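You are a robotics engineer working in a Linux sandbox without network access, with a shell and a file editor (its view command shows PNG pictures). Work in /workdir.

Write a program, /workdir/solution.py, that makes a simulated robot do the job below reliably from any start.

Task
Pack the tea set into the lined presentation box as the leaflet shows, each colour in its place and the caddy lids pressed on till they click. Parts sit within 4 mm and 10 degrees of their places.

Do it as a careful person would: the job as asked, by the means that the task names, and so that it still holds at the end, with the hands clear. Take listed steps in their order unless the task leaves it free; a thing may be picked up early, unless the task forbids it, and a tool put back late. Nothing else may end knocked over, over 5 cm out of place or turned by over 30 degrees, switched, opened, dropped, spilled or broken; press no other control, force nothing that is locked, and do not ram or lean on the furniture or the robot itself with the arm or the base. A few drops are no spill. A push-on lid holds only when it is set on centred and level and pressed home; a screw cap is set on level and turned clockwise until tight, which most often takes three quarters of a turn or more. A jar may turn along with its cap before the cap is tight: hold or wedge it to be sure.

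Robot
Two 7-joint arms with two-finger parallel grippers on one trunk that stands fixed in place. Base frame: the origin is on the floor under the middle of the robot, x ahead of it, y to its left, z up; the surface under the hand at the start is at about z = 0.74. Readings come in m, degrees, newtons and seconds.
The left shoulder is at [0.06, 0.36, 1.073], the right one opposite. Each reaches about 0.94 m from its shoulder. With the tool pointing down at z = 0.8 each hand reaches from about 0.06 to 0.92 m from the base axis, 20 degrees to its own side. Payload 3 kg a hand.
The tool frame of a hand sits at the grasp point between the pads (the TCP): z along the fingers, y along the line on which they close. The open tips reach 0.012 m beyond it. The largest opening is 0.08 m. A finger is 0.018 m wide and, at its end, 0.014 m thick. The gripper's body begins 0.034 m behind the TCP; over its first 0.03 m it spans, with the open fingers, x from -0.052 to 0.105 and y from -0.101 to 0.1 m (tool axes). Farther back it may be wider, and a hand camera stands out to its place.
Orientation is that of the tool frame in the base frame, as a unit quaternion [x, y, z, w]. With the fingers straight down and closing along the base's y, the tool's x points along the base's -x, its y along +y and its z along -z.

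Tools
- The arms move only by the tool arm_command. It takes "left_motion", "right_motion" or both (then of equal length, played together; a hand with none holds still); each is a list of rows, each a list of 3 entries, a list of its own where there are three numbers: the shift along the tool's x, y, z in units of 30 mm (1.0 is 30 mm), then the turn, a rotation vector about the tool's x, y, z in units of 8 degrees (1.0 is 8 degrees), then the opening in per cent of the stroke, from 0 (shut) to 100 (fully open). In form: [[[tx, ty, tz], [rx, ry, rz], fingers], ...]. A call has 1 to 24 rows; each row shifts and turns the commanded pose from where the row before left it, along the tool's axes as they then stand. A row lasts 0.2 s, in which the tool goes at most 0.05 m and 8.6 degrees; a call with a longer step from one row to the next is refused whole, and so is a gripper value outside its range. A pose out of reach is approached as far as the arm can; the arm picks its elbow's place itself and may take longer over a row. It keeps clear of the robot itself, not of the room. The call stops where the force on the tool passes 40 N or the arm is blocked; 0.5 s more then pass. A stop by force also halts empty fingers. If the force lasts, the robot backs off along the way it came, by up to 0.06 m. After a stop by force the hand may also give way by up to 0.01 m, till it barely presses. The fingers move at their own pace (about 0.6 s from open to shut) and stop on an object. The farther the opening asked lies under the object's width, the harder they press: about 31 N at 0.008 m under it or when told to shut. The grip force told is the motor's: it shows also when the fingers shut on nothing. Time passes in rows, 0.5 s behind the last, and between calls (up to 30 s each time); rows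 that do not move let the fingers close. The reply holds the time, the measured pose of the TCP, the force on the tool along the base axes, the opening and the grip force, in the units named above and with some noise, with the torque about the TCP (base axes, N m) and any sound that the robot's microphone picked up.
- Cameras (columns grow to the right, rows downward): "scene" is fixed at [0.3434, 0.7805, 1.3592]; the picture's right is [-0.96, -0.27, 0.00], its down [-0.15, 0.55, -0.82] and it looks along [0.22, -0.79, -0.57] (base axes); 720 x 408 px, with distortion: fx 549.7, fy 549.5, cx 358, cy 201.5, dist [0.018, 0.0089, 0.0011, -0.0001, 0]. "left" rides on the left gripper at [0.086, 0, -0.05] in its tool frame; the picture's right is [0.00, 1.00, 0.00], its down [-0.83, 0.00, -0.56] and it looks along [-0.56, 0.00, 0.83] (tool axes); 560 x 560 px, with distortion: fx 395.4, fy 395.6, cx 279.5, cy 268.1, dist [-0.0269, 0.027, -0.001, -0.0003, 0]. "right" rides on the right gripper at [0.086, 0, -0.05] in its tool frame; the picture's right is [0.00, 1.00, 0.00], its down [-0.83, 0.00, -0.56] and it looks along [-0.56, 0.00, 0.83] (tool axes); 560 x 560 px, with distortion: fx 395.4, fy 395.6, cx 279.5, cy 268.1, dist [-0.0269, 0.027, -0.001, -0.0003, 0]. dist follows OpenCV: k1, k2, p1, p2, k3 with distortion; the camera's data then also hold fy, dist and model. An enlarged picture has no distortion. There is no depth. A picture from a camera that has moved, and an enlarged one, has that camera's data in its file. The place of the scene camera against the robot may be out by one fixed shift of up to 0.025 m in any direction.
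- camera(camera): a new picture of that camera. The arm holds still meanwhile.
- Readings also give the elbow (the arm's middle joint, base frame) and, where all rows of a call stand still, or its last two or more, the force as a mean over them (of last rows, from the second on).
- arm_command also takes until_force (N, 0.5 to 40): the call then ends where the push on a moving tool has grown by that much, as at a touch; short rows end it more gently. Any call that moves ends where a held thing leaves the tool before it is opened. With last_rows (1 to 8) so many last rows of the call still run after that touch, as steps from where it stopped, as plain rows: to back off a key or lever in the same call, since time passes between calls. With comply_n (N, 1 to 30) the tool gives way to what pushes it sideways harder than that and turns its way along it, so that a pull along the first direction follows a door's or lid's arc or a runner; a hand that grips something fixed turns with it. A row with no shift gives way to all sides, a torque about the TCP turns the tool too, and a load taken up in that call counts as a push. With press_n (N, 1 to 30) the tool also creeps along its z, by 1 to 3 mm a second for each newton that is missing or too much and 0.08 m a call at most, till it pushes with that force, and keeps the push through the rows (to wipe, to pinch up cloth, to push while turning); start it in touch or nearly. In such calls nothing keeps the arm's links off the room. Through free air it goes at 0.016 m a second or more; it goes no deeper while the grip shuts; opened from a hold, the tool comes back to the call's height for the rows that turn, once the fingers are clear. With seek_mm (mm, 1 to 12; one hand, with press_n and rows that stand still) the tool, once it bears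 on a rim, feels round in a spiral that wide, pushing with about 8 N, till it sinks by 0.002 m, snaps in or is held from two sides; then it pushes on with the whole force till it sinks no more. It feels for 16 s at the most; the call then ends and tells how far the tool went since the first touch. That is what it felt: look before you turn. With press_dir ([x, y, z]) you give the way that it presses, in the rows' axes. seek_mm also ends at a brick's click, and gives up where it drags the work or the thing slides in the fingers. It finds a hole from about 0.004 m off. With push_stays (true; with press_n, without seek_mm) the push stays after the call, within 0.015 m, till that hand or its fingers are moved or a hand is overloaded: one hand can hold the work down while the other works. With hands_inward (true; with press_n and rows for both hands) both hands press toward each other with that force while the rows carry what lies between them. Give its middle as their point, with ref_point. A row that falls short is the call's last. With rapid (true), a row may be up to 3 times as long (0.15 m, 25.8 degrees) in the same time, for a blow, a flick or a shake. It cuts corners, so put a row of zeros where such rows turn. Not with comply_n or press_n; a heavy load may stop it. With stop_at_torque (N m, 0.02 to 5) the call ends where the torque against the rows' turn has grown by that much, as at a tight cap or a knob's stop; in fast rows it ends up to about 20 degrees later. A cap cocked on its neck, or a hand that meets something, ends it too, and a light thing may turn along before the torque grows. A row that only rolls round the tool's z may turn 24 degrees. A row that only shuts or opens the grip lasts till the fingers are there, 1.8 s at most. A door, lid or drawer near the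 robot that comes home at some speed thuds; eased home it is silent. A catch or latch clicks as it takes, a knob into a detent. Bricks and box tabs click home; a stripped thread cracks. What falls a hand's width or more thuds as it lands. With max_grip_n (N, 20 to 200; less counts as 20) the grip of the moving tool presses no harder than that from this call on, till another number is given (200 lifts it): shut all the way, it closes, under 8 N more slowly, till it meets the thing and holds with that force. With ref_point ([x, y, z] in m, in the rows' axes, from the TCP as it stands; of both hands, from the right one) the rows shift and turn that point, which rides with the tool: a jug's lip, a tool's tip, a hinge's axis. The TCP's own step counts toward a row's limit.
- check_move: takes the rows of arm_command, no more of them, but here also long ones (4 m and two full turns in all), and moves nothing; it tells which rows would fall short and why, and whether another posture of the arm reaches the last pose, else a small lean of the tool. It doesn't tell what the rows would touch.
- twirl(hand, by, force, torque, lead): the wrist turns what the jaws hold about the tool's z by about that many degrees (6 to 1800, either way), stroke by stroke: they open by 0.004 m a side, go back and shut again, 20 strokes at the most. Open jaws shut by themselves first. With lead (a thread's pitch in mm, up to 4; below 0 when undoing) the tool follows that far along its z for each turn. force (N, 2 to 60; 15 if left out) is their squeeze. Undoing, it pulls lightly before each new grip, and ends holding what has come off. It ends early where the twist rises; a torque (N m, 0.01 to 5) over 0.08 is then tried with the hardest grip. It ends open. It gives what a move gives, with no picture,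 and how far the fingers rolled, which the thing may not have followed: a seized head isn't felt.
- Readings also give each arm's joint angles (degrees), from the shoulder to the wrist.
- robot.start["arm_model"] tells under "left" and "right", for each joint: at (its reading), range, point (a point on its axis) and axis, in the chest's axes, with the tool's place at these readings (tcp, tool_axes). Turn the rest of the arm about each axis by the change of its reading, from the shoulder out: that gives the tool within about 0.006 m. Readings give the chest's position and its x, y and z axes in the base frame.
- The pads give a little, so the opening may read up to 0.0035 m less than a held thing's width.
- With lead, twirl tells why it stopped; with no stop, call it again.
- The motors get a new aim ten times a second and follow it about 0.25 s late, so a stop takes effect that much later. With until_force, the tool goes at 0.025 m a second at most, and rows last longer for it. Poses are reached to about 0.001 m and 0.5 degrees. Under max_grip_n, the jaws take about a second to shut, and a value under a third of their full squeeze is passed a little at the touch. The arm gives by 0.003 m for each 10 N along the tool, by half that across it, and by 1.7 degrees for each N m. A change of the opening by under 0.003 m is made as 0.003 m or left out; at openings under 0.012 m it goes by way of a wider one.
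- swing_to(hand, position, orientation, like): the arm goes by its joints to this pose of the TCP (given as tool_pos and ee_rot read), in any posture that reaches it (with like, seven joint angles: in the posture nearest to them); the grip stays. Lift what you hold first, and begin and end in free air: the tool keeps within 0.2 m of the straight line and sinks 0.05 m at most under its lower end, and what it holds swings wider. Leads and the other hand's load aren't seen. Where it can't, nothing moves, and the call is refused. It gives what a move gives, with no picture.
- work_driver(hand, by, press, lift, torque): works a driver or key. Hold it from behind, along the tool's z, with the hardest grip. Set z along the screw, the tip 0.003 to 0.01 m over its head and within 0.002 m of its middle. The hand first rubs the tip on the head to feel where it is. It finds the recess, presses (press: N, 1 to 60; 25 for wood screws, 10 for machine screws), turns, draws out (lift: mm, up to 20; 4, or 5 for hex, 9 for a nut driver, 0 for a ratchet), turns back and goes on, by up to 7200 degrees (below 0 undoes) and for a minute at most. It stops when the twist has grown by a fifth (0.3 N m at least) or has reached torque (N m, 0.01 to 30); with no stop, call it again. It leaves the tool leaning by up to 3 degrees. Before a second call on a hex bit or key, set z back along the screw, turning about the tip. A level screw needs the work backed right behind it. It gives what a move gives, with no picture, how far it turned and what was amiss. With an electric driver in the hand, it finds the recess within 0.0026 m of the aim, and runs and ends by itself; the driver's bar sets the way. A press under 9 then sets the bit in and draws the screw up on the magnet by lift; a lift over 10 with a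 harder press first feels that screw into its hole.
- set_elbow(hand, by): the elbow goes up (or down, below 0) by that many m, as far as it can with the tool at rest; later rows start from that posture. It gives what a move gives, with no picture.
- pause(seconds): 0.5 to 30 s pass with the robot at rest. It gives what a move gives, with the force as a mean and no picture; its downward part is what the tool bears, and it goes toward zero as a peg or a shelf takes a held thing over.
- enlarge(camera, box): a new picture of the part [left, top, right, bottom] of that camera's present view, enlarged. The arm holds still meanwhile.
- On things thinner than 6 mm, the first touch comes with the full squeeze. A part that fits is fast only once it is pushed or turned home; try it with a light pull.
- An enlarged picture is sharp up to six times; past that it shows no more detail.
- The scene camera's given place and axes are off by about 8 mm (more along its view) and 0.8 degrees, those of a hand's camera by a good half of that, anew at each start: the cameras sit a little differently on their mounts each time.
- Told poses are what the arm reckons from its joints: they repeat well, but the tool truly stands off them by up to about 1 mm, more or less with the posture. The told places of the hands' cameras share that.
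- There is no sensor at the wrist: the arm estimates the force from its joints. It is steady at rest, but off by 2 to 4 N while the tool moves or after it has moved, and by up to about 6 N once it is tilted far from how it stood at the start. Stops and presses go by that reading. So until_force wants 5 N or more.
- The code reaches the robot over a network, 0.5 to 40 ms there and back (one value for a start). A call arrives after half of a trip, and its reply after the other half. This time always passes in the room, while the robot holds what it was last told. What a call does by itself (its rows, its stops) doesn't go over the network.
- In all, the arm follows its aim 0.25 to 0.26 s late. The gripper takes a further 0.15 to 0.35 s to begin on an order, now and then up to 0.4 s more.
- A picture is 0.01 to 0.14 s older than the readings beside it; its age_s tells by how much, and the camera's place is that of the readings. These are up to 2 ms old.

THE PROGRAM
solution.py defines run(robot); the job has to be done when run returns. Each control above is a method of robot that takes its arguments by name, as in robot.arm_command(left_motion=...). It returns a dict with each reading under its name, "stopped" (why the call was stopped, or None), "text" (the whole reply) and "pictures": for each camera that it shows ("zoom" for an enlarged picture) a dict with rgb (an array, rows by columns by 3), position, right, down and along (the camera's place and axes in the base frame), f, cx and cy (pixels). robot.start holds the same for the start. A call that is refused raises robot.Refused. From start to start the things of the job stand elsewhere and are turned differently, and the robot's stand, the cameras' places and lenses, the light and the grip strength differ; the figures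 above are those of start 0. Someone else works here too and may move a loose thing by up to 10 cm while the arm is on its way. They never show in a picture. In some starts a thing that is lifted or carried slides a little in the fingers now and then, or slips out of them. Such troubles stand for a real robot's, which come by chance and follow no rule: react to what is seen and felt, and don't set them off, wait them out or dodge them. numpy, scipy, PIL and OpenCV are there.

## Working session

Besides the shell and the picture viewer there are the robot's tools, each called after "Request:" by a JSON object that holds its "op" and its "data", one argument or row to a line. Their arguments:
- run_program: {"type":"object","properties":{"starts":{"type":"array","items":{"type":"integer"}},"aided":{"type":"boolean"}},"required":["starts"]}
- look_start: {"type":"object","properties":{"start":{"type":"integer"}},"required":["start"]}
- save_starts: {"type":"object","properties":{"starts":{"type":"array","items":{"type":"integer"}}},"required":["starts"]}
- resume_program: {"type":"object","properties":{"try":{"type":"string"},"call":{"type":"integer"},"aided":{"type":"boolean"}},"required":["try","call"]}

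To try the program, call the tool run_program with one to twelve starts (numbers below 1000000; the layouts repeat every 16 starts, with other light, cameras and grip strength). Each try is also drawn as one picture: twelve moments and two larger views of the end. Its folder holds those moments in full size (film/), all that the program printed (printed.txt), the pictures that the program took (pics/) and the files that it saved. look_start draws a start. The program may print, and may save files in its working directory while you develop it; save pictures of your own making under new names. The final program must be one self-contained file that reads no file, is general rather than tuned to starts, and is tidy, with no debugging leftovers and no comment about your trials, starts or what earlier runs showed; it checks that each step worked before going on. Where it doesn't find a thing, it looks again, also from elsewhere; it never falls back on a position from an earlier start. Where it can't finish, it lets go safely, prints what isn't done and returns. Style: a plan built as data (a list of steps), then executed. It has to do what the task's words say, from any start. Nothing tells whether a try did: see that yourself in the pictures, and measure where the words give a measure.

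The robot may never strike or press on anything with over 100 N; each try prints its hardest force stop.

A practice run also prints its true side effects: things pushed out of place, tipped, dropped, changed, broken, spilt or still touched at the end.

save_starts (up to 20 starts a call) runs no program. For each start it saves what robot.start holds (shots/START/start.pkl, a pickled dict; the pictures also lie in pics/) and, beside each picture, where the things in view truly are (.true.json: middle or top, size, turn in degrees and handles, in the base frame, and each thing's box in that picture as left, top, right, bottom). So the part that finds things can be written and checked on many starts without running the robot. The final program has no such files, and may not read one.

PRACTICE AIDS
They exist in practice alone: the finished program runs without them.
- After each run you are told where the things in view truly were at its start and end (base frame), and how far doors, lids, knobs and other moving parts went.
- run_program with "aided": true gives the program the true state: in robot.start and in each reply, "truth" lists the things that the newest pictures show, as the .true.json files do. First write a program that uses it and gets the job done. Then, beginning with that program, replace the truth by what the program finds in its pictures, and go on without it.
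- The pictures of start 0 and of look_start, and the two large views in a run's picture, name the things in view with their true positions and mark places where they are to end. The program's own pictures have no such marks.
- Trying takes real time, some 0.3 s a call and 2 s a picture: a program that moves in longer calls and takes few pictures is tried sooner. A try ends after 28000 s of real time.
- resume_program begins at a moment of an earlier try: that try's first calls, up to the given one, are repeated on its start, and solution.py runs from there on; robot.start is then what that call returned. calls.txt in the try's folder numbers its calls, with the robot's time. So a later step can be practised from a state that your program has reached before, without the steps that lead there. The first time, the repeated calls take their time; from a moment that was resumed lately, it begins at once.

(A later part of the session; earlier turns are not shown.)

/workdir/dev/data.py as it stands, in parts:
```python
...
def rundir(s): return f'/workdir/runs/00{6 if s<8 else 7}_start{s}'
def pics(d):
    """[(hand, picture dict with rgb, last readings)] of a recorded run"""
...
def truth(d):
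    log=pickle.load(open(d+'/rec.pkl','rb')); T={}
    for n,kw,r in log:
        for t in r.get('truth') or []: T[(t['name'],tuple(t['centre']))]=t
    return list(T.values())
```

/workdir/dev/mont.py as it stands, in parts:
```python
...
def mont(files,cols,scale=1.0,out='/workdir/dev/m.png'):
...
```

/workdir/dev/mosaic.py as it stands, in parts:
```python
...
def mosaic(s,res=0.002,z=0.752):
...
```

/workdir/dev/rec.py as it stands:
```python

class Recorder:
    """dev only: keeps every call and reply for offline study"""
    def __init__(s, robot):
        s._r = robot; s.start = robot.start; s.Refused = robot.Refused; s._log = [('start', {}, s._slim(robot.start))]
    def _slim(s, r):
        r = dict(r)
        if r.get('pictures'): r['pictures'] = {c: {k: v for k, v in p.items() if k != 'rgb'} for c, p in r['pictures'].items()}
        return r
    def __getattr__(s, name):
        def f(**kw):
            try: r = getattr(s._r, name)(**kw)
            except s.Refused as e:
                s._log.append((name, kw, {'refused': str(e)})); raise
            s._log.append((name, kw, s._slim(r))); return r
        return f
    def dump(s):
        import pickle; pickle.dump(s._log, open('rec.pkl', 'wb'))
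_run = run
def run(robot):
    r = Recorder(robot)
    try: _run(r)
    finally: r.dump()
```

```bash
cd /workdir; cat dev/cal1.py dev/data.py dev/mont.py; cat solution.py | tail -60; cat runs/008_start7/printed.txt | cut -c1-220 | head -80; ls runs/008_start7 runs/008_start7/pics
```

```text
from v0 import *
import pickle
L=pickle.load(open('../runs/005_start6/log.pkl','rb'))
print([t for l in L for t in l[4] if 'scoop' in t['name']][:1])
out={}
for h in('right','left'):
    vs=[fromlog(l[2]) for l in L if l[0]=='box' and l[1]==h]; G=len(vs)
    print(vs[0].f,vs[0].c,vs[0].k)
    x=np.r_[np.zeros(6),0.517,-0.061,np.radians(170),0.764,0,0,0,np.zeros(6*G)]
    def pr(v,g,P,x): return (v.proj(P,x[:6]+x[13+6*g:19+6*g])-v.c)*(1+x[10])+v.c+x[11:13]*v.f
    for it,w in enumerate([10,7,5,3,2,2,2]):
        P,N=boxmodel(*x[6:10]); obs=[]
        for g,v in enumerate(vs):
            v.m=x[:6]+x[13+6*g:19+6*g]; obs.append((v,g,*find(v,P,N,w)))
        free=np.r_[0:10] if it<4 else np.r_[0:10,13:len(x)] if it<6 else np.r_[0:len(x)]
        def res(y):
            xx=x.copy(); xx[free]=y; P,_=boxmodel(*xx[6:10])
            return np.concatenate([(((pr(v,g,P,xx)-uv)*n).sum(1))[ok] for v,g,uv,n,ok in obs]+[(xx[13:].reshape(-1,6)/np.r_[[5e-4]*3,[1e-3]*3]).ravel()*.3])
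        r=least_squares(res,x[free],loss='cauchy',f_scale=0.5,x_scale=1e-3); x[free]=r.x
        if it>=3: print(h,it,round(np.median(abs(r.fun)),3),np.round(x[:3]*1e3,2),np.round(np.degrees(x[3:6]),3),np.round(x[6:10],5),round(x[10],4),np.round(x[11:13]*395,2))
        if it==5: out[h]=x.copy(); print(np.round(x[13:].reshape(-1,6)*[1e3,1e3,1e3,57.3,57.3,57.3],2))
pickle.dump(out,open('cal6.pkl','wb'))
import glob,json,cv2,pickle,numpy as np
def rundir(s): return f'/workdir/runs/00{6 if s<8 else 7}_start{s}'
def pics(d):
    """[(hand, picture dict with rgb, last readings)] of a recorded run"""
    log=pickle.load(open(d+'/rec.pkl','rb')); out=[]; last=log[0][2]
    files=sorted(f for f in glob.glob(d+'/pics/*.png') if not f.split('/')[-1].startswith('000'))
    k=0
    for name,kw,r in log[1:]:
        if 'left_tool_pos' in r: last=r
        if r.get('pictures'):
            for c,p in r['pictures'].items():
                p=dict(p); p['rgb']=cv2.imread(files[k])[...,::-1].copy(); k+=1
                out.append((kw.get('camera',c),p,last))
    return out
def truth(d):
    log=pickle.load(open(d+'/rec.pkl','rb')); T={}
    for n,kw,r in log:
        for t in r.get('truth') or []: T[(t['name'],tuple(t['centre']))]=t
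    return list(T.values())
import sys,cv2,numpy as np
def mont(files,cols,scale=1.0,out='/workdir/dev/m.png'):
    ims=[cv2.imread(f) if isinstance(f,str) else f for f in files]
    ims=[cv2.resize(i,None,fx=scale,fy=scale,interpolation=cv2.INTER_AREA if scale<1 else cv2.INTER_CUBIC) for i in ims]
    h=max(i.shape[0] for i in ims); w=max(i.shape[1] for i in ims)
    rows=(len(ims)+cols-1)//cols
    M=np.zeros((rows*h,cols*w,3),np.uint8)
    for k,i in enumerate(ims):
        M[k//cols*h:k//cols*h+i.shape[0],k%cols*w:k%cols*w+i.shape[1]]=i
    cv2.imwrite(out,M)
if __name__=='__main__':
    mont(sys.argv[4:],int(sys.argv[2]),float(sys.argv[3]),sys.argv[1])
def ori(yaw=0,pitch=0):
    return Rot.from_euler('z',yaw,degrees=True)*Rot.from_euler('y',-pitch,degrees=True)*DOWN
class A:
    def __init__(s,robot):
        s.r=robot; s.last=robot.start; s.yp={'left':(0,0),'right':(0,0)}; s.log=[]; s.g={'left':100,'right':100}
    def pose(s,h): return np.array(s.last[h+'_tool_pos']),Rot.from_quat(s.last[h+'_ee_rot'])
    def go(s,h,p,yaw=None,pitch=None,g=None,step=0.045,settle=2,**kw):
        p0,R0=s.pose(h); p=np.array(p,float); y0,t0=s.yp[h]
        yaw=y0 if yaw is None else yaw; pitch=t0 if pitch is None else pitch
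        g=s.g[h] if g is None else g; s.g[h]=g
        n=max(1,int(np.ceil(max(np.linalg.norm(p-p0)/step,np.hypot(yaw-y0,pitch-t0)/7.5))))
        rows=[]; Ri=R0
        for i in range(1,n+1):
            Rn=ori(y0+(yaw-y0)*i/n,t0+(pitch-t0)*i/n)
            rows.append([list(map(float,Ri.inv().apply((p-p0)/n)/0.03)),list(map(float,np.degrees((Ri.inv()*Rn).as_rotvec())/8)),g]); Ri=Rn
        rows+=[[[0,0,0],[0,0,0],g]]*settle
        for i in range(0,len(rows),24):
            s.last=s.r.arm_command(**{h+'_motion':rows[i:i+24]},**kw)
            if s.last['stopped']: break
        s.yp[h]=(yaw,pitch)
        q,R=s.pose(h)
        print(h,'->',np.round(p,4),'err',np.round((q-p)*1e3,1),round(np.degrees((R.inv()*ori(yaw,pitch)).magnitude()),2),s.last['stopped'],s.last['t'],s.last[h+'_joint angles'],s.last[h+'_ft_force'])
        return s.last
    def grip(s,h,g,**kw):
        s.g[h]=g; s.last=s.r.arm_command(**{h+'_motion':[[[0,0,0],[0,0,0],g]]},**kw)
        print('grip',g,s.last[h+'_grip_width'],s.last[h+'_grip_force'],s.last['stopped'],s.last['t'])
    def view(s,h,target,dist,yaw,elev,g=None):
        t=90-elev-34.2; R=ori(yaw,t)
        return s.go(h,np.array(target)-R.apply(ALONG)*dist-R.apply(CAM),yaw,t,g)
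    def shot(s,h,tag,target=None,half=None):
        if target is None: r=s.r.camera(camera=h)
        else:
            p,R=s.pose(h); q=R.inv().apply(np.array(target)-p)-CAM
            z=q@ALONG; x=q[1]; y=q@np.array([-0.8269,0,-0.5624])
            u=279.5+395.4*x/z; v=268.1+395.4*y/z; w=395.4*half/z
            box=[int(u-w),int(v-w),int(u+w),int(v+w)]
            if min(box)<0 or max(box)>559: print('skip',tag); return
            r=s.r.enlarge(camera=h,box=box)
        s.log.append((tag,h,list(r['pictures'].values())[0],s.last,r.get('truth')))
    def save(s): pickle.dump(s.log,open('log.pkl','wb'))
def run(robot):
    a=A(robot)
    a.go('right',[0.45,-0.42,1.08],0,0)
    a.go('left',[0.55,0.05,1.10],0,0)
    a.view('right',[0.53,0.05,1.17],0.42,90,0); a.shot('right','hand'); a.shot('right','hand',[0.51,0.05,1.15],0.085)
    a.go('left',[0.55,0.05,1.10],-90,0); a.shot('right','hand'); a.shot('right','hand',[0.55,0.05,1.13],0.11)
    a.go('right',[0.45,-0.45,1.08],0,0)
    print(robot.set_elbow(hand='right',by=0.3)['right_joint angles'])
    a.last=robot.pause(seconds=0.5)
    a.go('right',[0.70,-0.36,0.95],180,0)
    for tilt in (0,-20,-45):
        a.go('right',[0.80,-0.36,0.95],180,tilt)
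        top={0:0.8595,-20:0.915,-45:0.950}[tilt]
        a.go('right',[top-0.03,-0.36,0.87])
        a.go('right',[top-0.03,-0.36,0.80])
        for d in (0.015,0.008,0.004,0.0,-0.004,-0.012):
            a.go('right',[top-d,-0.36,0.80])
        print(a.last['text'][-400:])
        a.go('right',[top-0.03,-0.36,0.87])
    a.save()
right -> [ 0.45 -0.42  1.08] err [-0.1  0.1  0.5] 0.0 None 1.6 [-3.9, -27.5, -4.5, 144.9, -2.4, 62.6, -6.8] [-0.2, 2.0, 1.1]
left -> [0.55 0.05 1.1 ] err [ 0.2 -0.3 -0.1] 0.0 None 3.1 [25.7, 4.5, 6.8, 108.7, -0.6, 67.0, 32.8] [-0.4, -0.3, -0.8]
right -> [ 0.53   -0.2803  1.2129] err [-0.3 -0.6  0.1] 0.27 None 7.0 [50.0, -25.3, -51.1, 124.6, 37.9, 74.0, -100.1] [-0.6, 1.3, 0.6]
left -> [0.55 0.05 1.1 ] err [0.2 0.1 0.2] 0.3 None 10.5 [22.4, 4.6, 10.2, 108.4, -0.9, 67.3, -57.0] [0.2, -0.4, -0.4]
right -> [ 0.45 -0.45  1.08] err [-0.5  1.3 -1. ] 0.38 None 14.5 [-5.6, -26.5, -6.8, 144.2, -3.1, 62.4, -10.2] [-0.8, 0.5, -1.3]
[-5.6, -26.5, -6.8, 144.2, -3.1, 62.4, -10.2]
right -> [ 0.7  -0.36  0.95] err [-0.1  0.4 -0.6] 0.28 None 22.6 [2.3, 23.2, -2.5, 105.3, 1.5, 51.6, -180.7] [-0.5, 0.4, 1.3]
right -> [ 0.8  -0.36  0.95] err [-0.1 -0.1  0.3] 0.43 None 24.1 [2.7, 41.5, -3.6, 75.1, 2.4, 63.3, -181.4] [-0.5, -0.1, 0.3]
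right -> [ 0.8295 -0.36    0.87  ] err [0.2 0.3 0.2] 0.34 None 25.5 [1.4, 54.4, -2.3, 64.4, 2.4, 61.1, -181.3] [-0.5, 1.6, 1.4]
right -> [ 0.8295 -0.36    0.8   ] err [-0.5 -0.4 -0.5] 0.34 None 26.8 [1.0, 61.4, -1.7, 62.4, 1.8, 56.5, -180.6] [-2.1, 0.7, 0.2]
right -> [ 0.8445 -0.36    0.8   ] err [0.4 0.2 0.1] 0.43 None 27.9 [0.8, 66.4, -1.5, 52.9, 1.6, 60.9, -180.3] [-0.3, 0.5, 0.3]
right -> [ 0.8515 -0.36    0.8   ] err [-0.4  0.1  0.3] 0.62 None 29.1 [0.8, 68.1, -1.5, 49.9, 1.3, 61.6, -180.6] [-0.3, 1.4, -0.5]
right -> [ 0.8555 -0.36    0.8   ] err [ 0.4  0.3 -0.2] 0.32 None 30.2 [0.6, 71.5, -1.3, 43.6, 1.4, 65.2, -180.7] [-2.1, 1.5, -0.4]
right -> [ 0.8595 -0.36    0.8   ] err [-0.2 -0.1  0.1] 0.2 None 31.3 [0.5, 73.0, -1.3, 40.7, 1.5, 66.2, -180.3] [-1.0, 0.8, 2.6]
right -> [ 0.8635 -0.36    0.8   ] err [-0.1  0.1  0. ] 0.2 None 32.5 [0.4, 77.0, -1.2, 33.5, 1.4, 69.5, -180.2] [0.0, 2.1, 0.8]
right -> [ 0.8715 -0.36    0.8   ] err [-6.7  0.1  1.1] 0.41 None 33.2 [0.4, 81.2, -1.8, 25.7, 2.2, 73.0, -180.5] [-1.8, 2.0, 1.6]
angles: [0.4, 81.2, -1.8, 25.7, 2.2, 73.0, -180.5]
right_elbow: [0.3851, -0.36, 1.0399]
right hand out of reach, approached as far as the arm can: row 1 (row 1: the arm is stretched; short by 0.007 m and 0.0 degrees)
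right joints allow a turn about the tool's z of: [300.0, -30.0]
chest position: [-0.0002, 0.0001, 1.0728]
chest axes: [[1.0, 0.0, 0.0001], [0.0, 1.0, -0.0001], [-0.0001, 0.0001, 1.0]]
right -> [ 0.8295 -0.36    0.87  ] err [-0.5  0.2 -1. ] 0.5 None 34.9 [1.5, 54.8, -2.3, 63.8, 1.7, 61.8, -180.5] [-0.4, -0.8, 0.0]
right -> [ 0.8  -0.36  0.95] err [-0.5  0.3  0.2] 0.12 None 36.4 [1.4, 32.2, -1.5, 97.5, 1.3, 30.3, -180.7] [-1.1, 1.3, 0.9]
right -> [ 0.885 -0.36   0.87 ] err [ 0.3  0.1 -0.4] 0.04 None 38.0 [0.3, 55.9, -0.4, 68.3, 0.4, 35.8, -180.1] [-0.2, 1.3, 0.4]
right -> [ 0.885 -0.36   0.8  ] err [ 0.7  0.5 41. ] 0.04 stopped in row 3 (right hand): the force on the tool passed its limit at 40 N (the readings are from after the stop); the commanded pose is now the measured one 3
right -> [ 0.9  -0.36  0.8 ] err [-2.8  0.9 31.1] 2.8 stopped in row 2 (right hand): the force on the tool passed its limit at 62 N (the readings are from after the stop); the commanded pose is now the measured one 39.9 
right -> [ 0.907 -0.36   0.8  ] err [-8.9  1.5 32.6] 2.82 stopped in row 2 (right hand): the force on the tool passed its limit at 40 N (the readings are from after the stop); the commanded pose is now the measured one 4
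right -> [ 0.911 -0.36   0.8  ] err [-12.8   1.6  32.5] 2.98 stopped in row 2 (right hand): the force on the tool passed its limit at 40 N (the readings are from after the stop); the commanded pose is now the measured on
right -> [ 0.915 -0.36   0.8  ] err [-16.3   0.8  32.1] 3.57 stopped in row 2 (right hand): the force on the tool passed its limit at 40 N (the readings are from after the stop); the commanded pose is now the measured on
right -> [ 0.919 -0.36   0.8  ] err [-19.    1.4  33.2] 4.44 stopped in row 2 (right hand): the force on the tool passed its limit at 48 N (the readings are from after the stop); the commanded pose is now the measured on
right -> [ 0.927 -0.36   0.8  ] err [-25.9   2.   34.1] 4.77 stopped in row 1 (right hand): the force on the tool passed its limit at 40 N (the readings are from after the stop); the commanded pose is now the measured on
m and 0.0 degrees)
right joints allow a turn about the tool's z of: [320.0, -30.0]
chest position: [-0.0003, 0.0001, 1.0728]
chest axes: [[1.0, 0.0, 0.0002], [0.0, 1.0, -0.0001], [-0.0002, 0.0001, 1.0]]
stops so far: 7, the hardest at 62 N
stopped in row 1 (right hand): the force on the tool passed its limit at 40 N (the readings are from after the stop); the commanded pose is now the measured one
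right -> [ 0.885 -0.36   0.87 ] err [ 1.4 -0.2 -0.7] 0.77 None 45.2 [-0.5, 56.2, 0.8, 67.8, -1.7, 36.0, -178.3] [-0.9, -0.5, -1.0]
right -> [ 0.8  -0.36  0.95] err [-0.7 -0.4  0.7] 0.16 None 46.9 [-0.8, 32.2, 0.1, 111.8, -4.1, -9.1, -176.5] [-1.3, 0.3, 0.6]
right -> [ 0.92 -0.36  0.87] err [-0.4  0.1  2.6] 0.47 None 48.6 [-0.7, 60.1, 0.7, 73.3, -1.8, 1.3, -179.1] [-7.6, -0.5, 4.5]
right -> [ 0.92 -0.36  0.8 ] err [-0.6  0.9 70.6] 2.36 stopped in row 2 (right hand): the force on the tool passed its limit at 40 N (the readings are from after the stop); the commanded pose is now the measured one 49.6
right -> [ 0.935 -0.36   0.8  ] err [-11.2   0.8  73.6] 3.31 stopped in row 2 (right hand): the force on the tool passed its limit at 45 N (the readings are from after the stop); the commanded pose is now the measured on
right -> [ 0.942 -0.36   0.8  ] err [-12.6   0.9  77.2] 3.75 stopped in row 2 (right hand): the force on the tool passed its limit at 42 N (the readings are from after the stop); the commanded pose is now the measured on
right -> [ 0.946 -0.36   0.8  ] err [-11.4   0.2  80.5] 4.4 stopped in row 2 (right hand): the force on the tool passed its limit at 43 N (the readings are from after the stop); the commanded pose is now the measured one
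right -> [ 0.95 -0.36  0.8 ] err [-10.8   1.1  83.1] 4.62 stopped in row 2 (right hand): the force on the tool passed its limit at 42 N (the readings are from after the stop); the commanded pose is now the measured one 5
right -> [ 0.954 -0.36   0.8  ] err [-14.2   1.   82.7] 4.99 stopped in row 2 (right hand): the force on the tool passed its limit at 40 N (the readings are from after the stop); the commanded pose is now the measured on
right -> [ 0.962 -0.36   0.8  ] err [-22.    1.1  82.7] 5.13 stopped in row 2 (right hand): the force on the tool passed its limit at 48 N (the readings are from after the stop); the commanded pose is now the measured on
, 1.1369]
right joints allow a turn about the tool's z of: [340.0, -60.0]
chest position: [-0.0001, -0.0002, 1.0728]
chest axes: [[1.0, 0.0001, 0.0001], [-0.0001, 1.0, 0.0002], [-0.0001, -0.0002, 1.0]]
stops so far: 14, the hardest at 62 N
stopped in row 2 (right hand): the force on the tool passed its limit at 48 N (the readings are from after the stop); the commanded pose is now the measured one
right -> [ 0.92 -0.36  0.87] err [0.5 1.5 3.9] 0.12 None 56.0 [-1.4, 60.2, 1.2, 72.7, -6.9, 2.2, -174.2] [-9.7, 1.1, 7.3]
runs/008_start7:
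calls.txt
film
film.png
log.pkl
pics
printed.txt
solution.py

runs/008_start7/pics:
000_left.json
000_left.png
000_right.json
000_right.png
000_scene.json
000_scene.png
005_right.json
005_right.png
006_zoom.json
006_zoom.png
008_right.json
008_right.png
009_zoom.json
009_zoom.png
```

```bash
cd /workdir/dev; python mont.py a.png 2 1.0 ../runs/008_start7/pics/005_right.png ../runs/008_start7/pics/006_zoom.png ../runs/008_start7/pics/008_right.png ../runs/008_start7/pics/009_zoom.png; python -c "
import cv2
print(cv2.imread('../runs/008_start7/pics/006_zoom.png').shape)"; cat ../runs/008_start7/pics/006_zoom.json; cat ../runs/008_start7/pics/005_right.json
```

```text
(560, 560, 3)
{"position": [0.5298, -0.371, 1.1708], "right": [-1.0, -0.0008, -0.0028], "down": [-0.0028, 0.0026, 1.0], "along": [-0.0008, 1.0, -0.0026], "f": 1381.0, "cx": 216.7, "cy": 343.1, "age_s": 0.03}{"position": [0.5298, -0.371, 1.1707], "right": [-1.0, -0.0009, -0.0028], "down": [-0.0028, 0.0026, 1.0], "along": [-0.0009, 1.0, -0.0026], "f": 395.4, "cx": 279.5, "cy": 268.1, "fy": 395.6, "dist": [-0.0269, 0.027, -0.001, -0.0003, 0], "model": "radial", "age_s": 0.046}
```

View /workdir/dev/a.png

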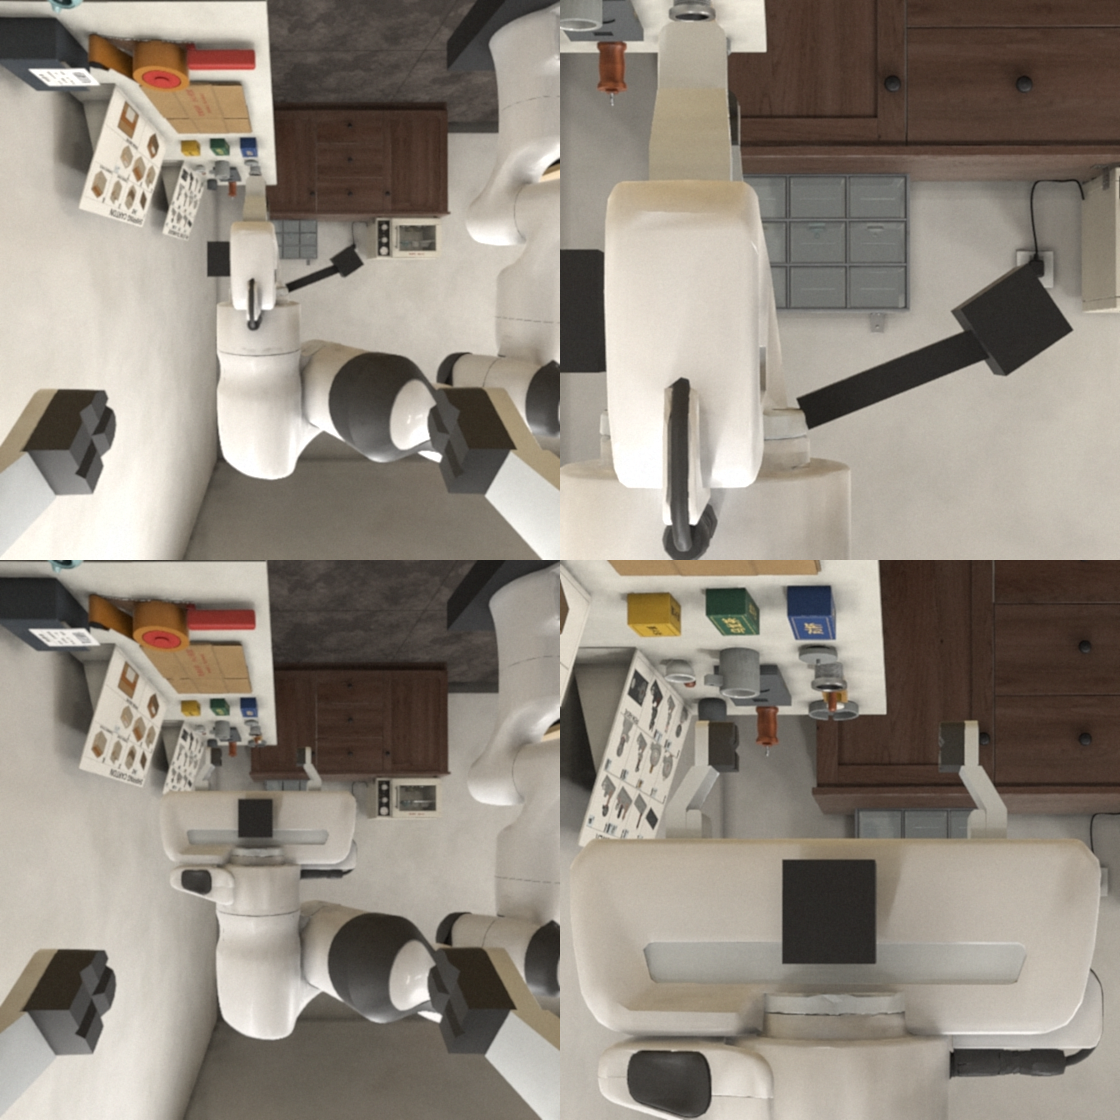

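View /workdir/runs/008_start7/film.png

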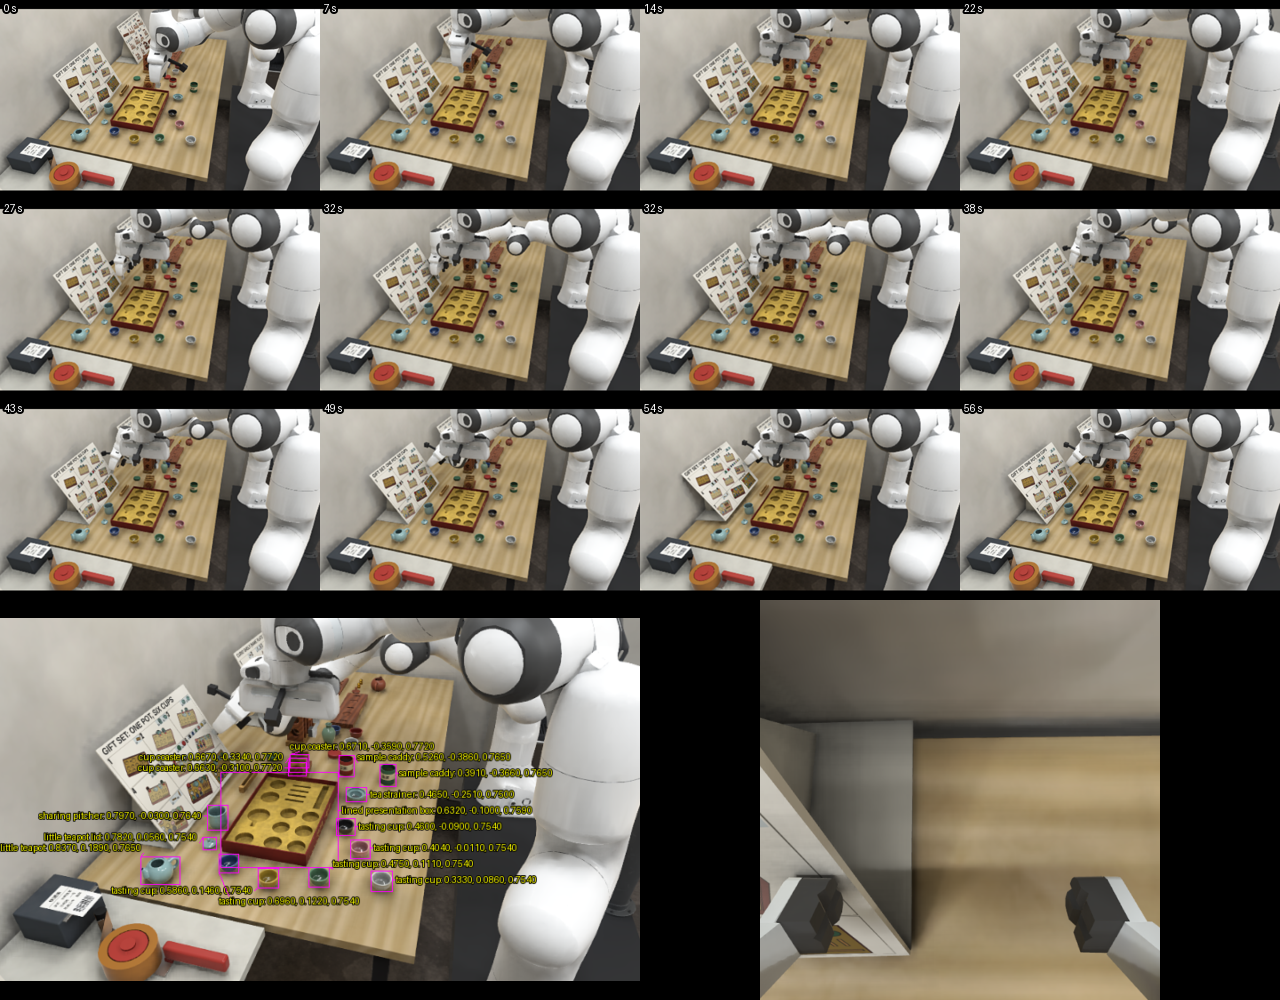

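```bash
cd /workdir
cd dev; cat mosaic.py; python - <<'E'
import pickle,json
s=pickle.load(open('/workdir/shots/0/start.pkl','rb'))
print({k:(v if k not in('pictures','text','arm_model','truth') else '...') for k,v in s.items()})
print(json.dumps(s['arm_model'])[:2500])
E
```

```text
from data import *
from v0 import *
from mont import mont
def mosaic(s,res=0.002,z=0.752):
    xs=np.arange(1.02,0.28,-res); ys=np.arange(0.50,-0.58,-res)
    P=np.stack(np.broadcast_arrays(xs[:,None],ys[None,:],z),-1)
    best=np.full(P.shape[:2],9.); out=np.zeros(P.shape,np.float32)
    for h,p,_ in [q for i,q in enumerate(pics(rundir(s))) if 1<=i<=6 or 11<=i<=16]:
        v=fromlog(p); uv=v.proj(P); c=np.linalg.norm(P[...,:2]-v.p[:2],axis=2)/(v.p[2]-z)
        ok=(uv>2).all(2)&(uv<557).all(2)&((uv[...,1]<395)|(abs(uv[...,0]-280)<125))&((P-v.p)@v.R[:,2]>0.1)
        m=ok&(c<best); best[m]=c[m]; out[m]=v.sample(uv)[m]
    im=np.clip(out,0,255).astype(np.uint8)[...,::-1].copy(); cv2.putText(im,str(s),(5,25),0,0.9,(0,0,255),2)
    for sg in(1,-1):
        for r in(0.79,0.88): cv2.circle(im,(int((0.5-sg*.36)/res),int((1.02-.06)/res)),int(r/res),(255,0,0) if sg>0 else (0,0,255),1)
    return im
if __name__=='__main__':
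    mont([mosaic(s) for s in range(9)],3,1,'a.png'); mont([mosaic(s) for s in range(9,16)],3,1,'b.png')
{'stopped': None, 'text': '...', 't': 0.0, 'left_tool_pos': [0.5383, 0.1774, 1.0687], 'left_ee_rot': [0.0, 1.0, 0.0, 0.0], 'left_ft_force': [0.0, 0.0, 0.0], 'left_ft_torque': [0.0, 0.0, 0.0], 'left_grip_width': 0.0801, 'left_grip_force': 0.0, 'left_joint angles': [16.0, -5.9, 4.7, 125.8, 0.5, 60.0, 20.5], 'left_elbow': [0.1059, 0.3402, 1.3961], 'right_tool_pos': [0.5066, -0.2089, 1.0334], 'right_ee_rot': [0.0, 1.0, 0.0, 0.001], 'right_ft_force': [0.0, 0.0, 0.0], 'right_ft_torque': [0.0, 0.0, 0.0], 'right_grip_width': 0.0801, 'right_grip_force': 0.0, 'right_joint angles': [13.2, -10.5, 5.4, 136.4, 1.2, 54.1, 17.8], 'right_elbow': [0.081, -0.3471, 1.3989], 'chest position': [0.0001, 0.0, 1.073], 'chest axes': [[1.0, 0.0, 0.0], [0.0, 1.0, 0.0], [0.0, 0.0, 1.0]], 'pictures': '...', 'arm_model': '...'}
{"left": {"at": [16.03, -5.87, 4.75, 125.78, 0.55, 60.03, 20.46], "range": [[-164.0, 164.0], [-99.0, 99.0], [-164.0, 164.0], [6.0, 174.0], [-164.0, 164.0], [-33.0, 179.0], [-209.0, 119.0]], "point": [[0.06, 0.36, 0.0], [0.06, 0.36, 0.0], [0.029, 0.3689, 0.3143], [0.1057, 0.3398, 0.3227], [0.4557, 0.2082, 0.2026], [0.4557, 0.2082, 0.2026], [0.5382, 0.1774, 0.0957]], "axis": [[0.0, 0.0, -1.0], [0.2762, 0.9611, 0.0], [0.0982, -0.0282, -0.9948], [0.3543, 0.9351, 0.0085], [-0.8119, 0.3031, 0.499], [0.3499, 0.9368, 0.0002], [-0.0007, 0.0001, 1.0]], "slides": [false, false, false, false, false, false, false], "tcp": [0.5383, 0.1774, -0.0043], "tool_axes": [[-1.0, 0.0003, -0.0007], [0.0003, 1.0, -0.0001], [0.0007, -0.0001, -1.0]]}, "right": {"at": [13.21, -10.53, 5.37, 136.38, 1.2, 54.05, 17.77], "range": [[-164.0, 164.0], [-99.0, 99.0], [-164.0, 164.0], [6.0, 174.0], [-164.0, 164.0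], [-33.0, 179.0], [-209.0, 119.0]], "point": [[0.06, -0.36, 0.0], [0.06, -0.36, 0.0], [0.0038, -0.3732, 0.3107], [0.0806, -0.3472, 0.3257], [0.4224, -0.2358, 0.1674], [0.4224, -0.2358, 0.1674], [0.5063, -0.2089, 0.0605]], "axis": [[0.0, 0.0, 1.0], [-0.2285, 0.9735, 0.0], [-0.1779, -0.0418, 0.9832], [-0.317, 0.9483, -0.0171], [0.7714, 0.2474, -0.5863], [-0.3054, 0.9522, -0.0001], [0.001, 0.0002, -1.0]], "slides": [false, false, false, false, false, false, false], "tcp": [0.5064, -0.2089, -0.0395], "tool_axes": [[-1.0, -0.0003, -0.001], [-0.0003, 1.0, 0.0002], [0.001, 0.0002, -1.0]]}}
```

```bash
cd /workdir/dev; python - <<'E'
from data import *; from mont import mont
P=pics(rundir(2))
mont([p['rgb'][...,::-1].copy() for h,p,l in P if True][1:7]+[p['rgb'][...,::-1].copy() for h,p,l in P][11:17],4,0.72,'a.png')
E
```

```text
(no output)
```

View /workdir/dev/a.png

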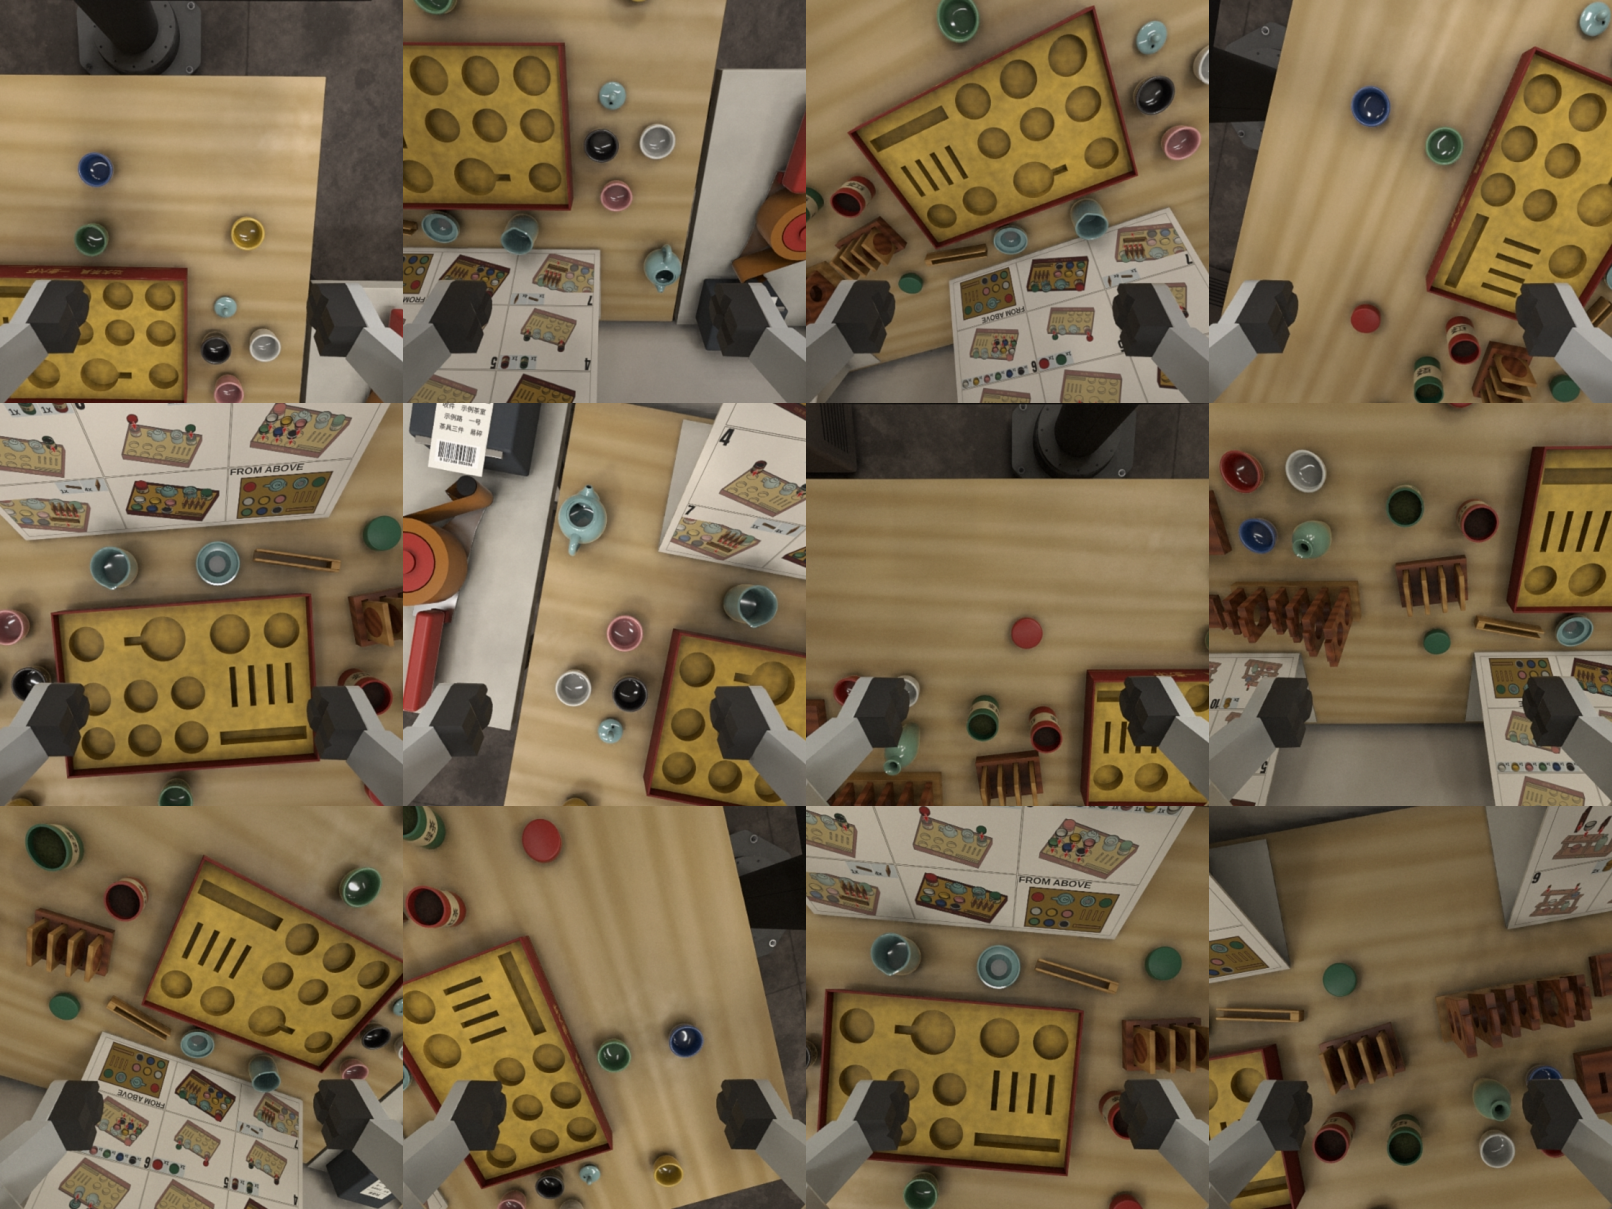

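```bash
cd /workdir/dev; python - <<'E'
from data import *
from mosaic import mosaic
for t in truth(rundir(0)): print({k:v for k,v in t.items() if k not in('box',)})
im=mosaic(0,0.001,0.7575)
for x in np.arange(0.3,1.01,0.1): cv2.putText(im,'%.1f'%x,(0,int((1.02-x)*1000)),0,0.5,(0,0,0),1); cv2.line(im,(30,int((1.02-x)*1000)),(40,int((1.02-x)*1000)),(0,0,0))
for y in np.arange(-0.5,.5,0.1): cv2.putText(im,'%.1f'%y,(int((0.5-y)*1000),730),0,0.5,(0,0,0),1); cv2.line(im,(int((0.5-y)*1000),700),(int((0.5-y)*1000),715),(0,0,0))
cv2.imwrite('a.png',im)
E
```

```text
{'name': 'lined presentation box', 'centre': [0.685, 0.054, 0.759], 'size': [0.336, 0.222, 0.038], 'yaw': -89.0, 'tilt': 0, 'foot_top_z': [0.74, 0.778]}
{'name': 'tasting cup', 'centre': [0.455, 0.055, 0.754], 'size': [0.048, 0.048, 0.028], 'yaw': -105.0, 'tilt': 0, 'foot_top_z': [0.74, 0.768]}
{'name': 'tasting cup', 'centre': [0.586, 0.304, 0.754], 'size': [0.048, 0.048, 0.028], 'yaw': 178.0, 'tilt': 0, 'foot_top_z': [0.74, 0.768]}
{'name': 'tasting cup', 'centre': [0.669, 0.342, 0.754], 'size': [0.048, 0.048, 0.028], 'yaw': 99.0, 'tilt': 0, 'foot_top_z': [0.74, 0.768]}
{'name': 'tasting cup', 'centre': [0.427, 0.256, 0.754], 'size': [0.048, 0.048, 0.028], 'yaw': 124.0, 'tilt': 0, 'foot_top_z': [0.74, 0.768]}
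{'name': 'tasting cup', 'centre': [0.764, 0.277, 0.754], 'size': [0.048, 0.048, 0.028], 'yaw': 84.0, 'tilt': 0, 'foot_top_z': [0.74, 0.768]}
{'name': 'tasting cup', 'centre': [0.528, -0.057, 0.754], 'size': [0.048, 0.048, 0.028], 'yaw': 176.0, 'tilt': 0, 'foot_top_z': [0.74, 0.768]}
{'name': 'little teapot', 'centre': [0.863, 0.344, 0.765], 'size': [0.091, 0.063, 0.05], 'yaw': -167.0, 'tilt': 0, 'foot_top_z': [0.74, 0.79], 'handles': [[0.902, 0.353, 0.771]]}
{'name': 'little teapot lid', 'centre': [0.846, 0.232, 0.754], 'size': [0.034, 0.034, 0.027], 'yaw': 108.0, 'tilt': 0, 'foot_top_z': [0.74, 0.767]}
{'name': 'sharing pitcher', 'centre': [0.844, 0.125, 0.764], 'size': [0.05, 0.05, 0.048], 'yaw': -174.0, 'tilt': 0, 'foot_top_z': [0.74, 0.788]}
{'name': 'tea strainer', 'centre': [0.85, 0.01, 0.75], 'size': [0.058, 0.058, 0.02], 'yaw': 90.0, 'tilt': 0, 'foot_top_z': [0.74, 0.76]}
{'name': 'sample caddy', 'centre': [0.477, -0.299, 0.765], 'size': [0.046, 0.046, 0.05], 'yaw': -88.0, 'tilt': 0, 'foot_top_z': [0.74, 0.79]}
{'name': 'sample caddy', 'centre': [0.553, -0.298, 0.765], 'size': [0.046, 0.046, 0.05], 'yaw': 145.0, 'tilt': 0, 'foot_top_z': [0.74, 0.79]}
{'name': 'cup coaster', 'centre': [0.75, -0.175, 0.772], 'size': [0.007, 0.054, 0.054], 'yaw': -80.0, 'tilt': 0, 'foot_top_z': [0.745, 0.799]}
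{'name': 'cup coaster', 'centre': [0.755, -0.199, 0.772], 'size': [0.007, 0.054, 0.054], 'yaw': -80.0, 'tilt': 0, 'foot_top_z': [0.745, 0.799]}
{'name': 'cup coaster', 'centre': [0.759, -0.224, 0.772], 'size': [0.007, 0.054, 0.054], 'yaw': -80.0, 'tilt': 0, 'foot_top_z': [0.745, 0.799]}
```

View /workdir/dev/a.png

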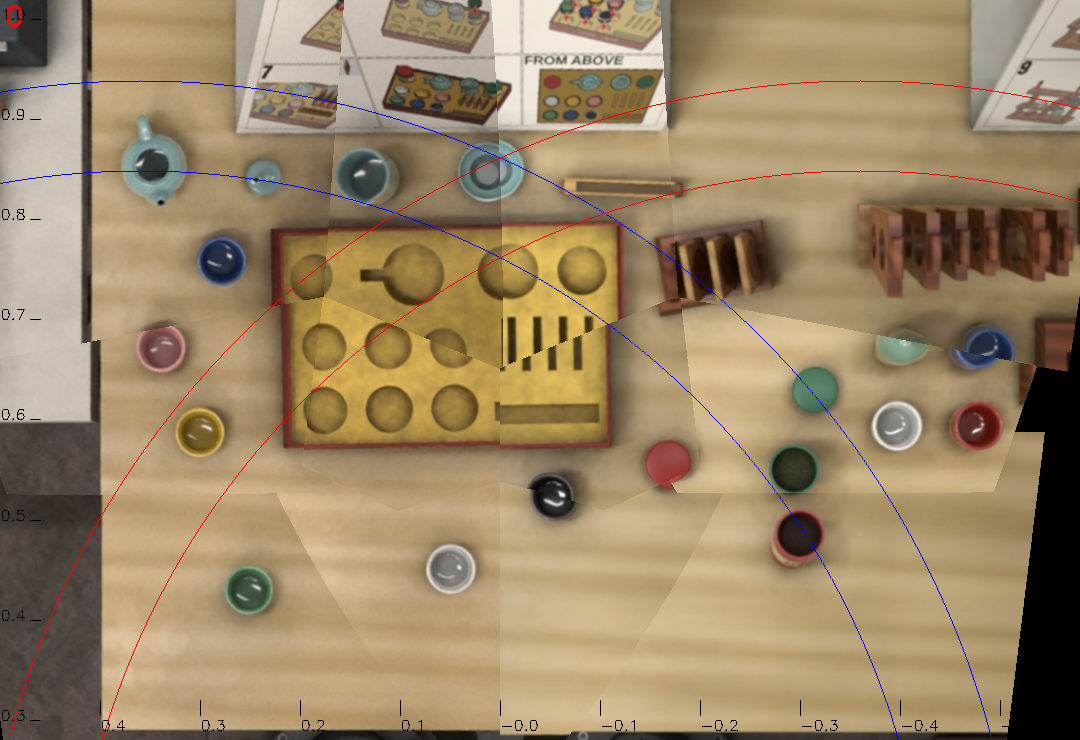

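```bash
cd /workdir; cat > dev/lib1.py <<'E'
import numpy as np, cv2, pickle
from scipy.spatial.transform import Rotation as Rot
DOWN=Rot.from_quat([0,1,0,0])
def ori(yaw=0,pitch=0,roll=0):
    return Rot.from_euler('z',yaw,degrees=True)*Rot.from_rotvec([roll,-pitch,0],degrees=True)*DOWN
class B:
    """tracks the commanded pose"""
    def __init__(s,robot,h):
        s.r=robot; s.h=h; s.last=robot.start; s.sync(); s.a=np.zeros(3); s.g=100
    def pose(s): return np.array(s.last[s.h+'_tool_pos']),Rot.from_quat(s.last[s.h+'_ee_rot'])
    def sync(s): s.p,s.R=s.pose()
    def say(s,tag,full=False):
        q,R=s.pose(); L=s.last; h=s.h
        print(h[0],tag,np.round(q,4),'err',np.round((q-s.p)*1e3,1),np.round((R*s.R.inv()).as_rotvec(degrees=True),2),'t',L['t'],'F',L[h+'_ft_force'],'T',L[h+'_ft_torque'],'w',L[h+'_grip_width'],L[h+'_grip_force'],L['stopped'] or '',{k:v for k,v in L.items() if 'sound' in k or 'hear' in k} or '')
        if full:
            print('   |',' | '.join(l for l in L['text'].split('\n') if not l.startswith(('left_','right_','chest','t:')) and 'allow a turn' not in l))
    def go(s,p,a=None,g=None,step=0.045,settle=0,tag='go',full=False,**kw):
        p=np.array(p,float); a=s.a if a is None else np.array(list(a)+[0]*(3-len(a)),float); s.g=s.g if g is None else g
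        n=max(1,int(np.ceil(max(np.linalg.norm(p-s.p)/step,np.linalg.norm(a-s.a)/7.5))))
        rows=[]; Ri=s.R
        for i in range(1,n+1):
            Rn=ori(*(s.a+(a-s.a)*i/n))
            rows.append([list(map(float,Ri.inv().apply((p-s.p)/n)/0.03)),list(map(float,np.degrees((Ri.inv()*Rn).as_rotvec())/8)),s.g]); Ri=Rn
        rows+=[[[0,0,0],[0,0,0],s.g]]*settle
        for i in range(0,len(rows),24):
            s.last=s.r.arm_command(**{s.h+'_motion':rows[i:i+24]},**kw)
            if s.last['stopped']: break
        s.p,s.R,s.a=p,Ri,a; s.say(tag,full or bool(kw))
        if s.last['stopped'] or np.linalg.norm(s.pose()[0]-p)>0.002: s.sync()
    def dz(s,d,**kw): s.go(s.p+[0,0,d],**kw)
    def grip(s,g,n=1,**kw):
        s.g=g; s.last=s.r.arm_command(**{s.h+'_motion':[[[0,0,0],[0,0,0],g]]*n},**kw); s.say('grip %s'%g,True)
    def shot(s): return s.r.camera(camera=s.h)
E
cat > dev/e1.py <<'E'
import time
def _main(robot):
    L,R=B(robot,'left'),B(robot,'right')
    def pk(X,Y):
        a=np.radians(-89); return np.array([0.685+X*np.cos(a)-Y*np.sin(a),0.054+X*np.sin(a)+Y*np.cos(a)])
    R.go([0.40,-0.45,1.05])
    L.go([0.455,0.055,0.85],[-45])
    for k in range(2): L.last=robot.pause(seconds=0.5); L.say('pause')
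    for k in range(2): L.dz(0,tag='still')
    for k in range(3): L.go(L.p+[0.0003,0,0],tag='tiny')
    L.go([0.455,0.055,0.85]); L.shot()
    L.go([0.455,0.055,0.770],until_force=8); L.shot(); L.grip(0); L.shot(); L.dz(0.08); L.shot()
    L.go([*pk(-128,-12)*0+pk(-.128,-.012),0.85]); L.dz(-0.035); L.shot()
    L.go([*pk(-.128,-.012),0.770],step=0.005,until_force=6,tag='seat'); L.dz(0,settle=2,tag='still'); L.shot(); L.grip(70); L.dz(0.06); L.shot()
    # teapot
    L.go([0.70,0.30,0.92],[0,0]); L.go([0.846,0.232,0.85],[0,0]); L.shot()
    L.go([0.846,0.232,0.764],g=40,until_force=8); L.grip(0); L.shot(); L.dz(0.08); L.shot(); L.go([0.846,0.232,0.755],until_force=6,step=0.01); L.grip(40); L.dz(0.1); L.shot()
    L.go([0.40,0.45,1.05],[0,0],g=100)
    # caddy
    R.go([0.553,-0.298,0.88],[0]); R.shot(); R.go([0.553,-0.298,0.785],until_force=8); R.grip(0); R.shot(); R.dz(0.09); R.shot()
    R.go([*pk(.131,.064),0.875]); R.dz(-0.04); R.shot(); R.go([*pk(.131,.064),0.785],step=0.005,until_force=6,tag='seat'); R.shot(); R.grip(70); R.dz(0.07); R.shot()
    # lid
    R.go([0.629,-0.314,0.86],[45],g=100); R.shot(); R.go([0.629,-0.314,0.790],[45],until_force=8)
    R.go([0.629,-0.314,0.7565],[45],until_force=8); R.grip(0); R.grip(100); R.dz(0.08); R.go(R.p,[-45]); R.dz(-0.08,until_force=8); R.grip(0); R.shot(); R.dz(0.12); R.shot()
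    R.go([*pk(.131,.064),0.875],[0]); R.dz(-0.03); R.shot(); R.go([*pk(.131,.064),0.80],step=0.005,until_force=6,tag='seat'); R.shot()
    R.dz(0,settle=5,press_n=12,tag='press12'); R.dz(0,settle=5,press_n=20,tag='press20'); R.dz(0,settle=5,press_n=28,tag='press28'); R.shot(); R.grip(70); R.dz(0.06); R.shot()
    # coaster
    R.go([0.75,-0.175,0.88],[10],g=22); R.shot(); R.go([0.75,-0.175,0.795],until_force=8); R.grip(0); R.shot(); R.dz(0.09); R.shot()
    R.go([*pk(.062,-.008),0.885],[1]); R.dz(-0.045); R.shot(); R.go([*pk(.062,-.008),0.78],step=0.005,until_force=6,tag='seat'); R.shot(); R.grip(22); R.dz(0.07); R.shot()
    R.go([0.5,-0.3,1.0])
def run(robot): _main(robot)
E
cat dev/lib1.py dev/e1.py dev/rec.py > solution.py
```

```text
(no output)
```

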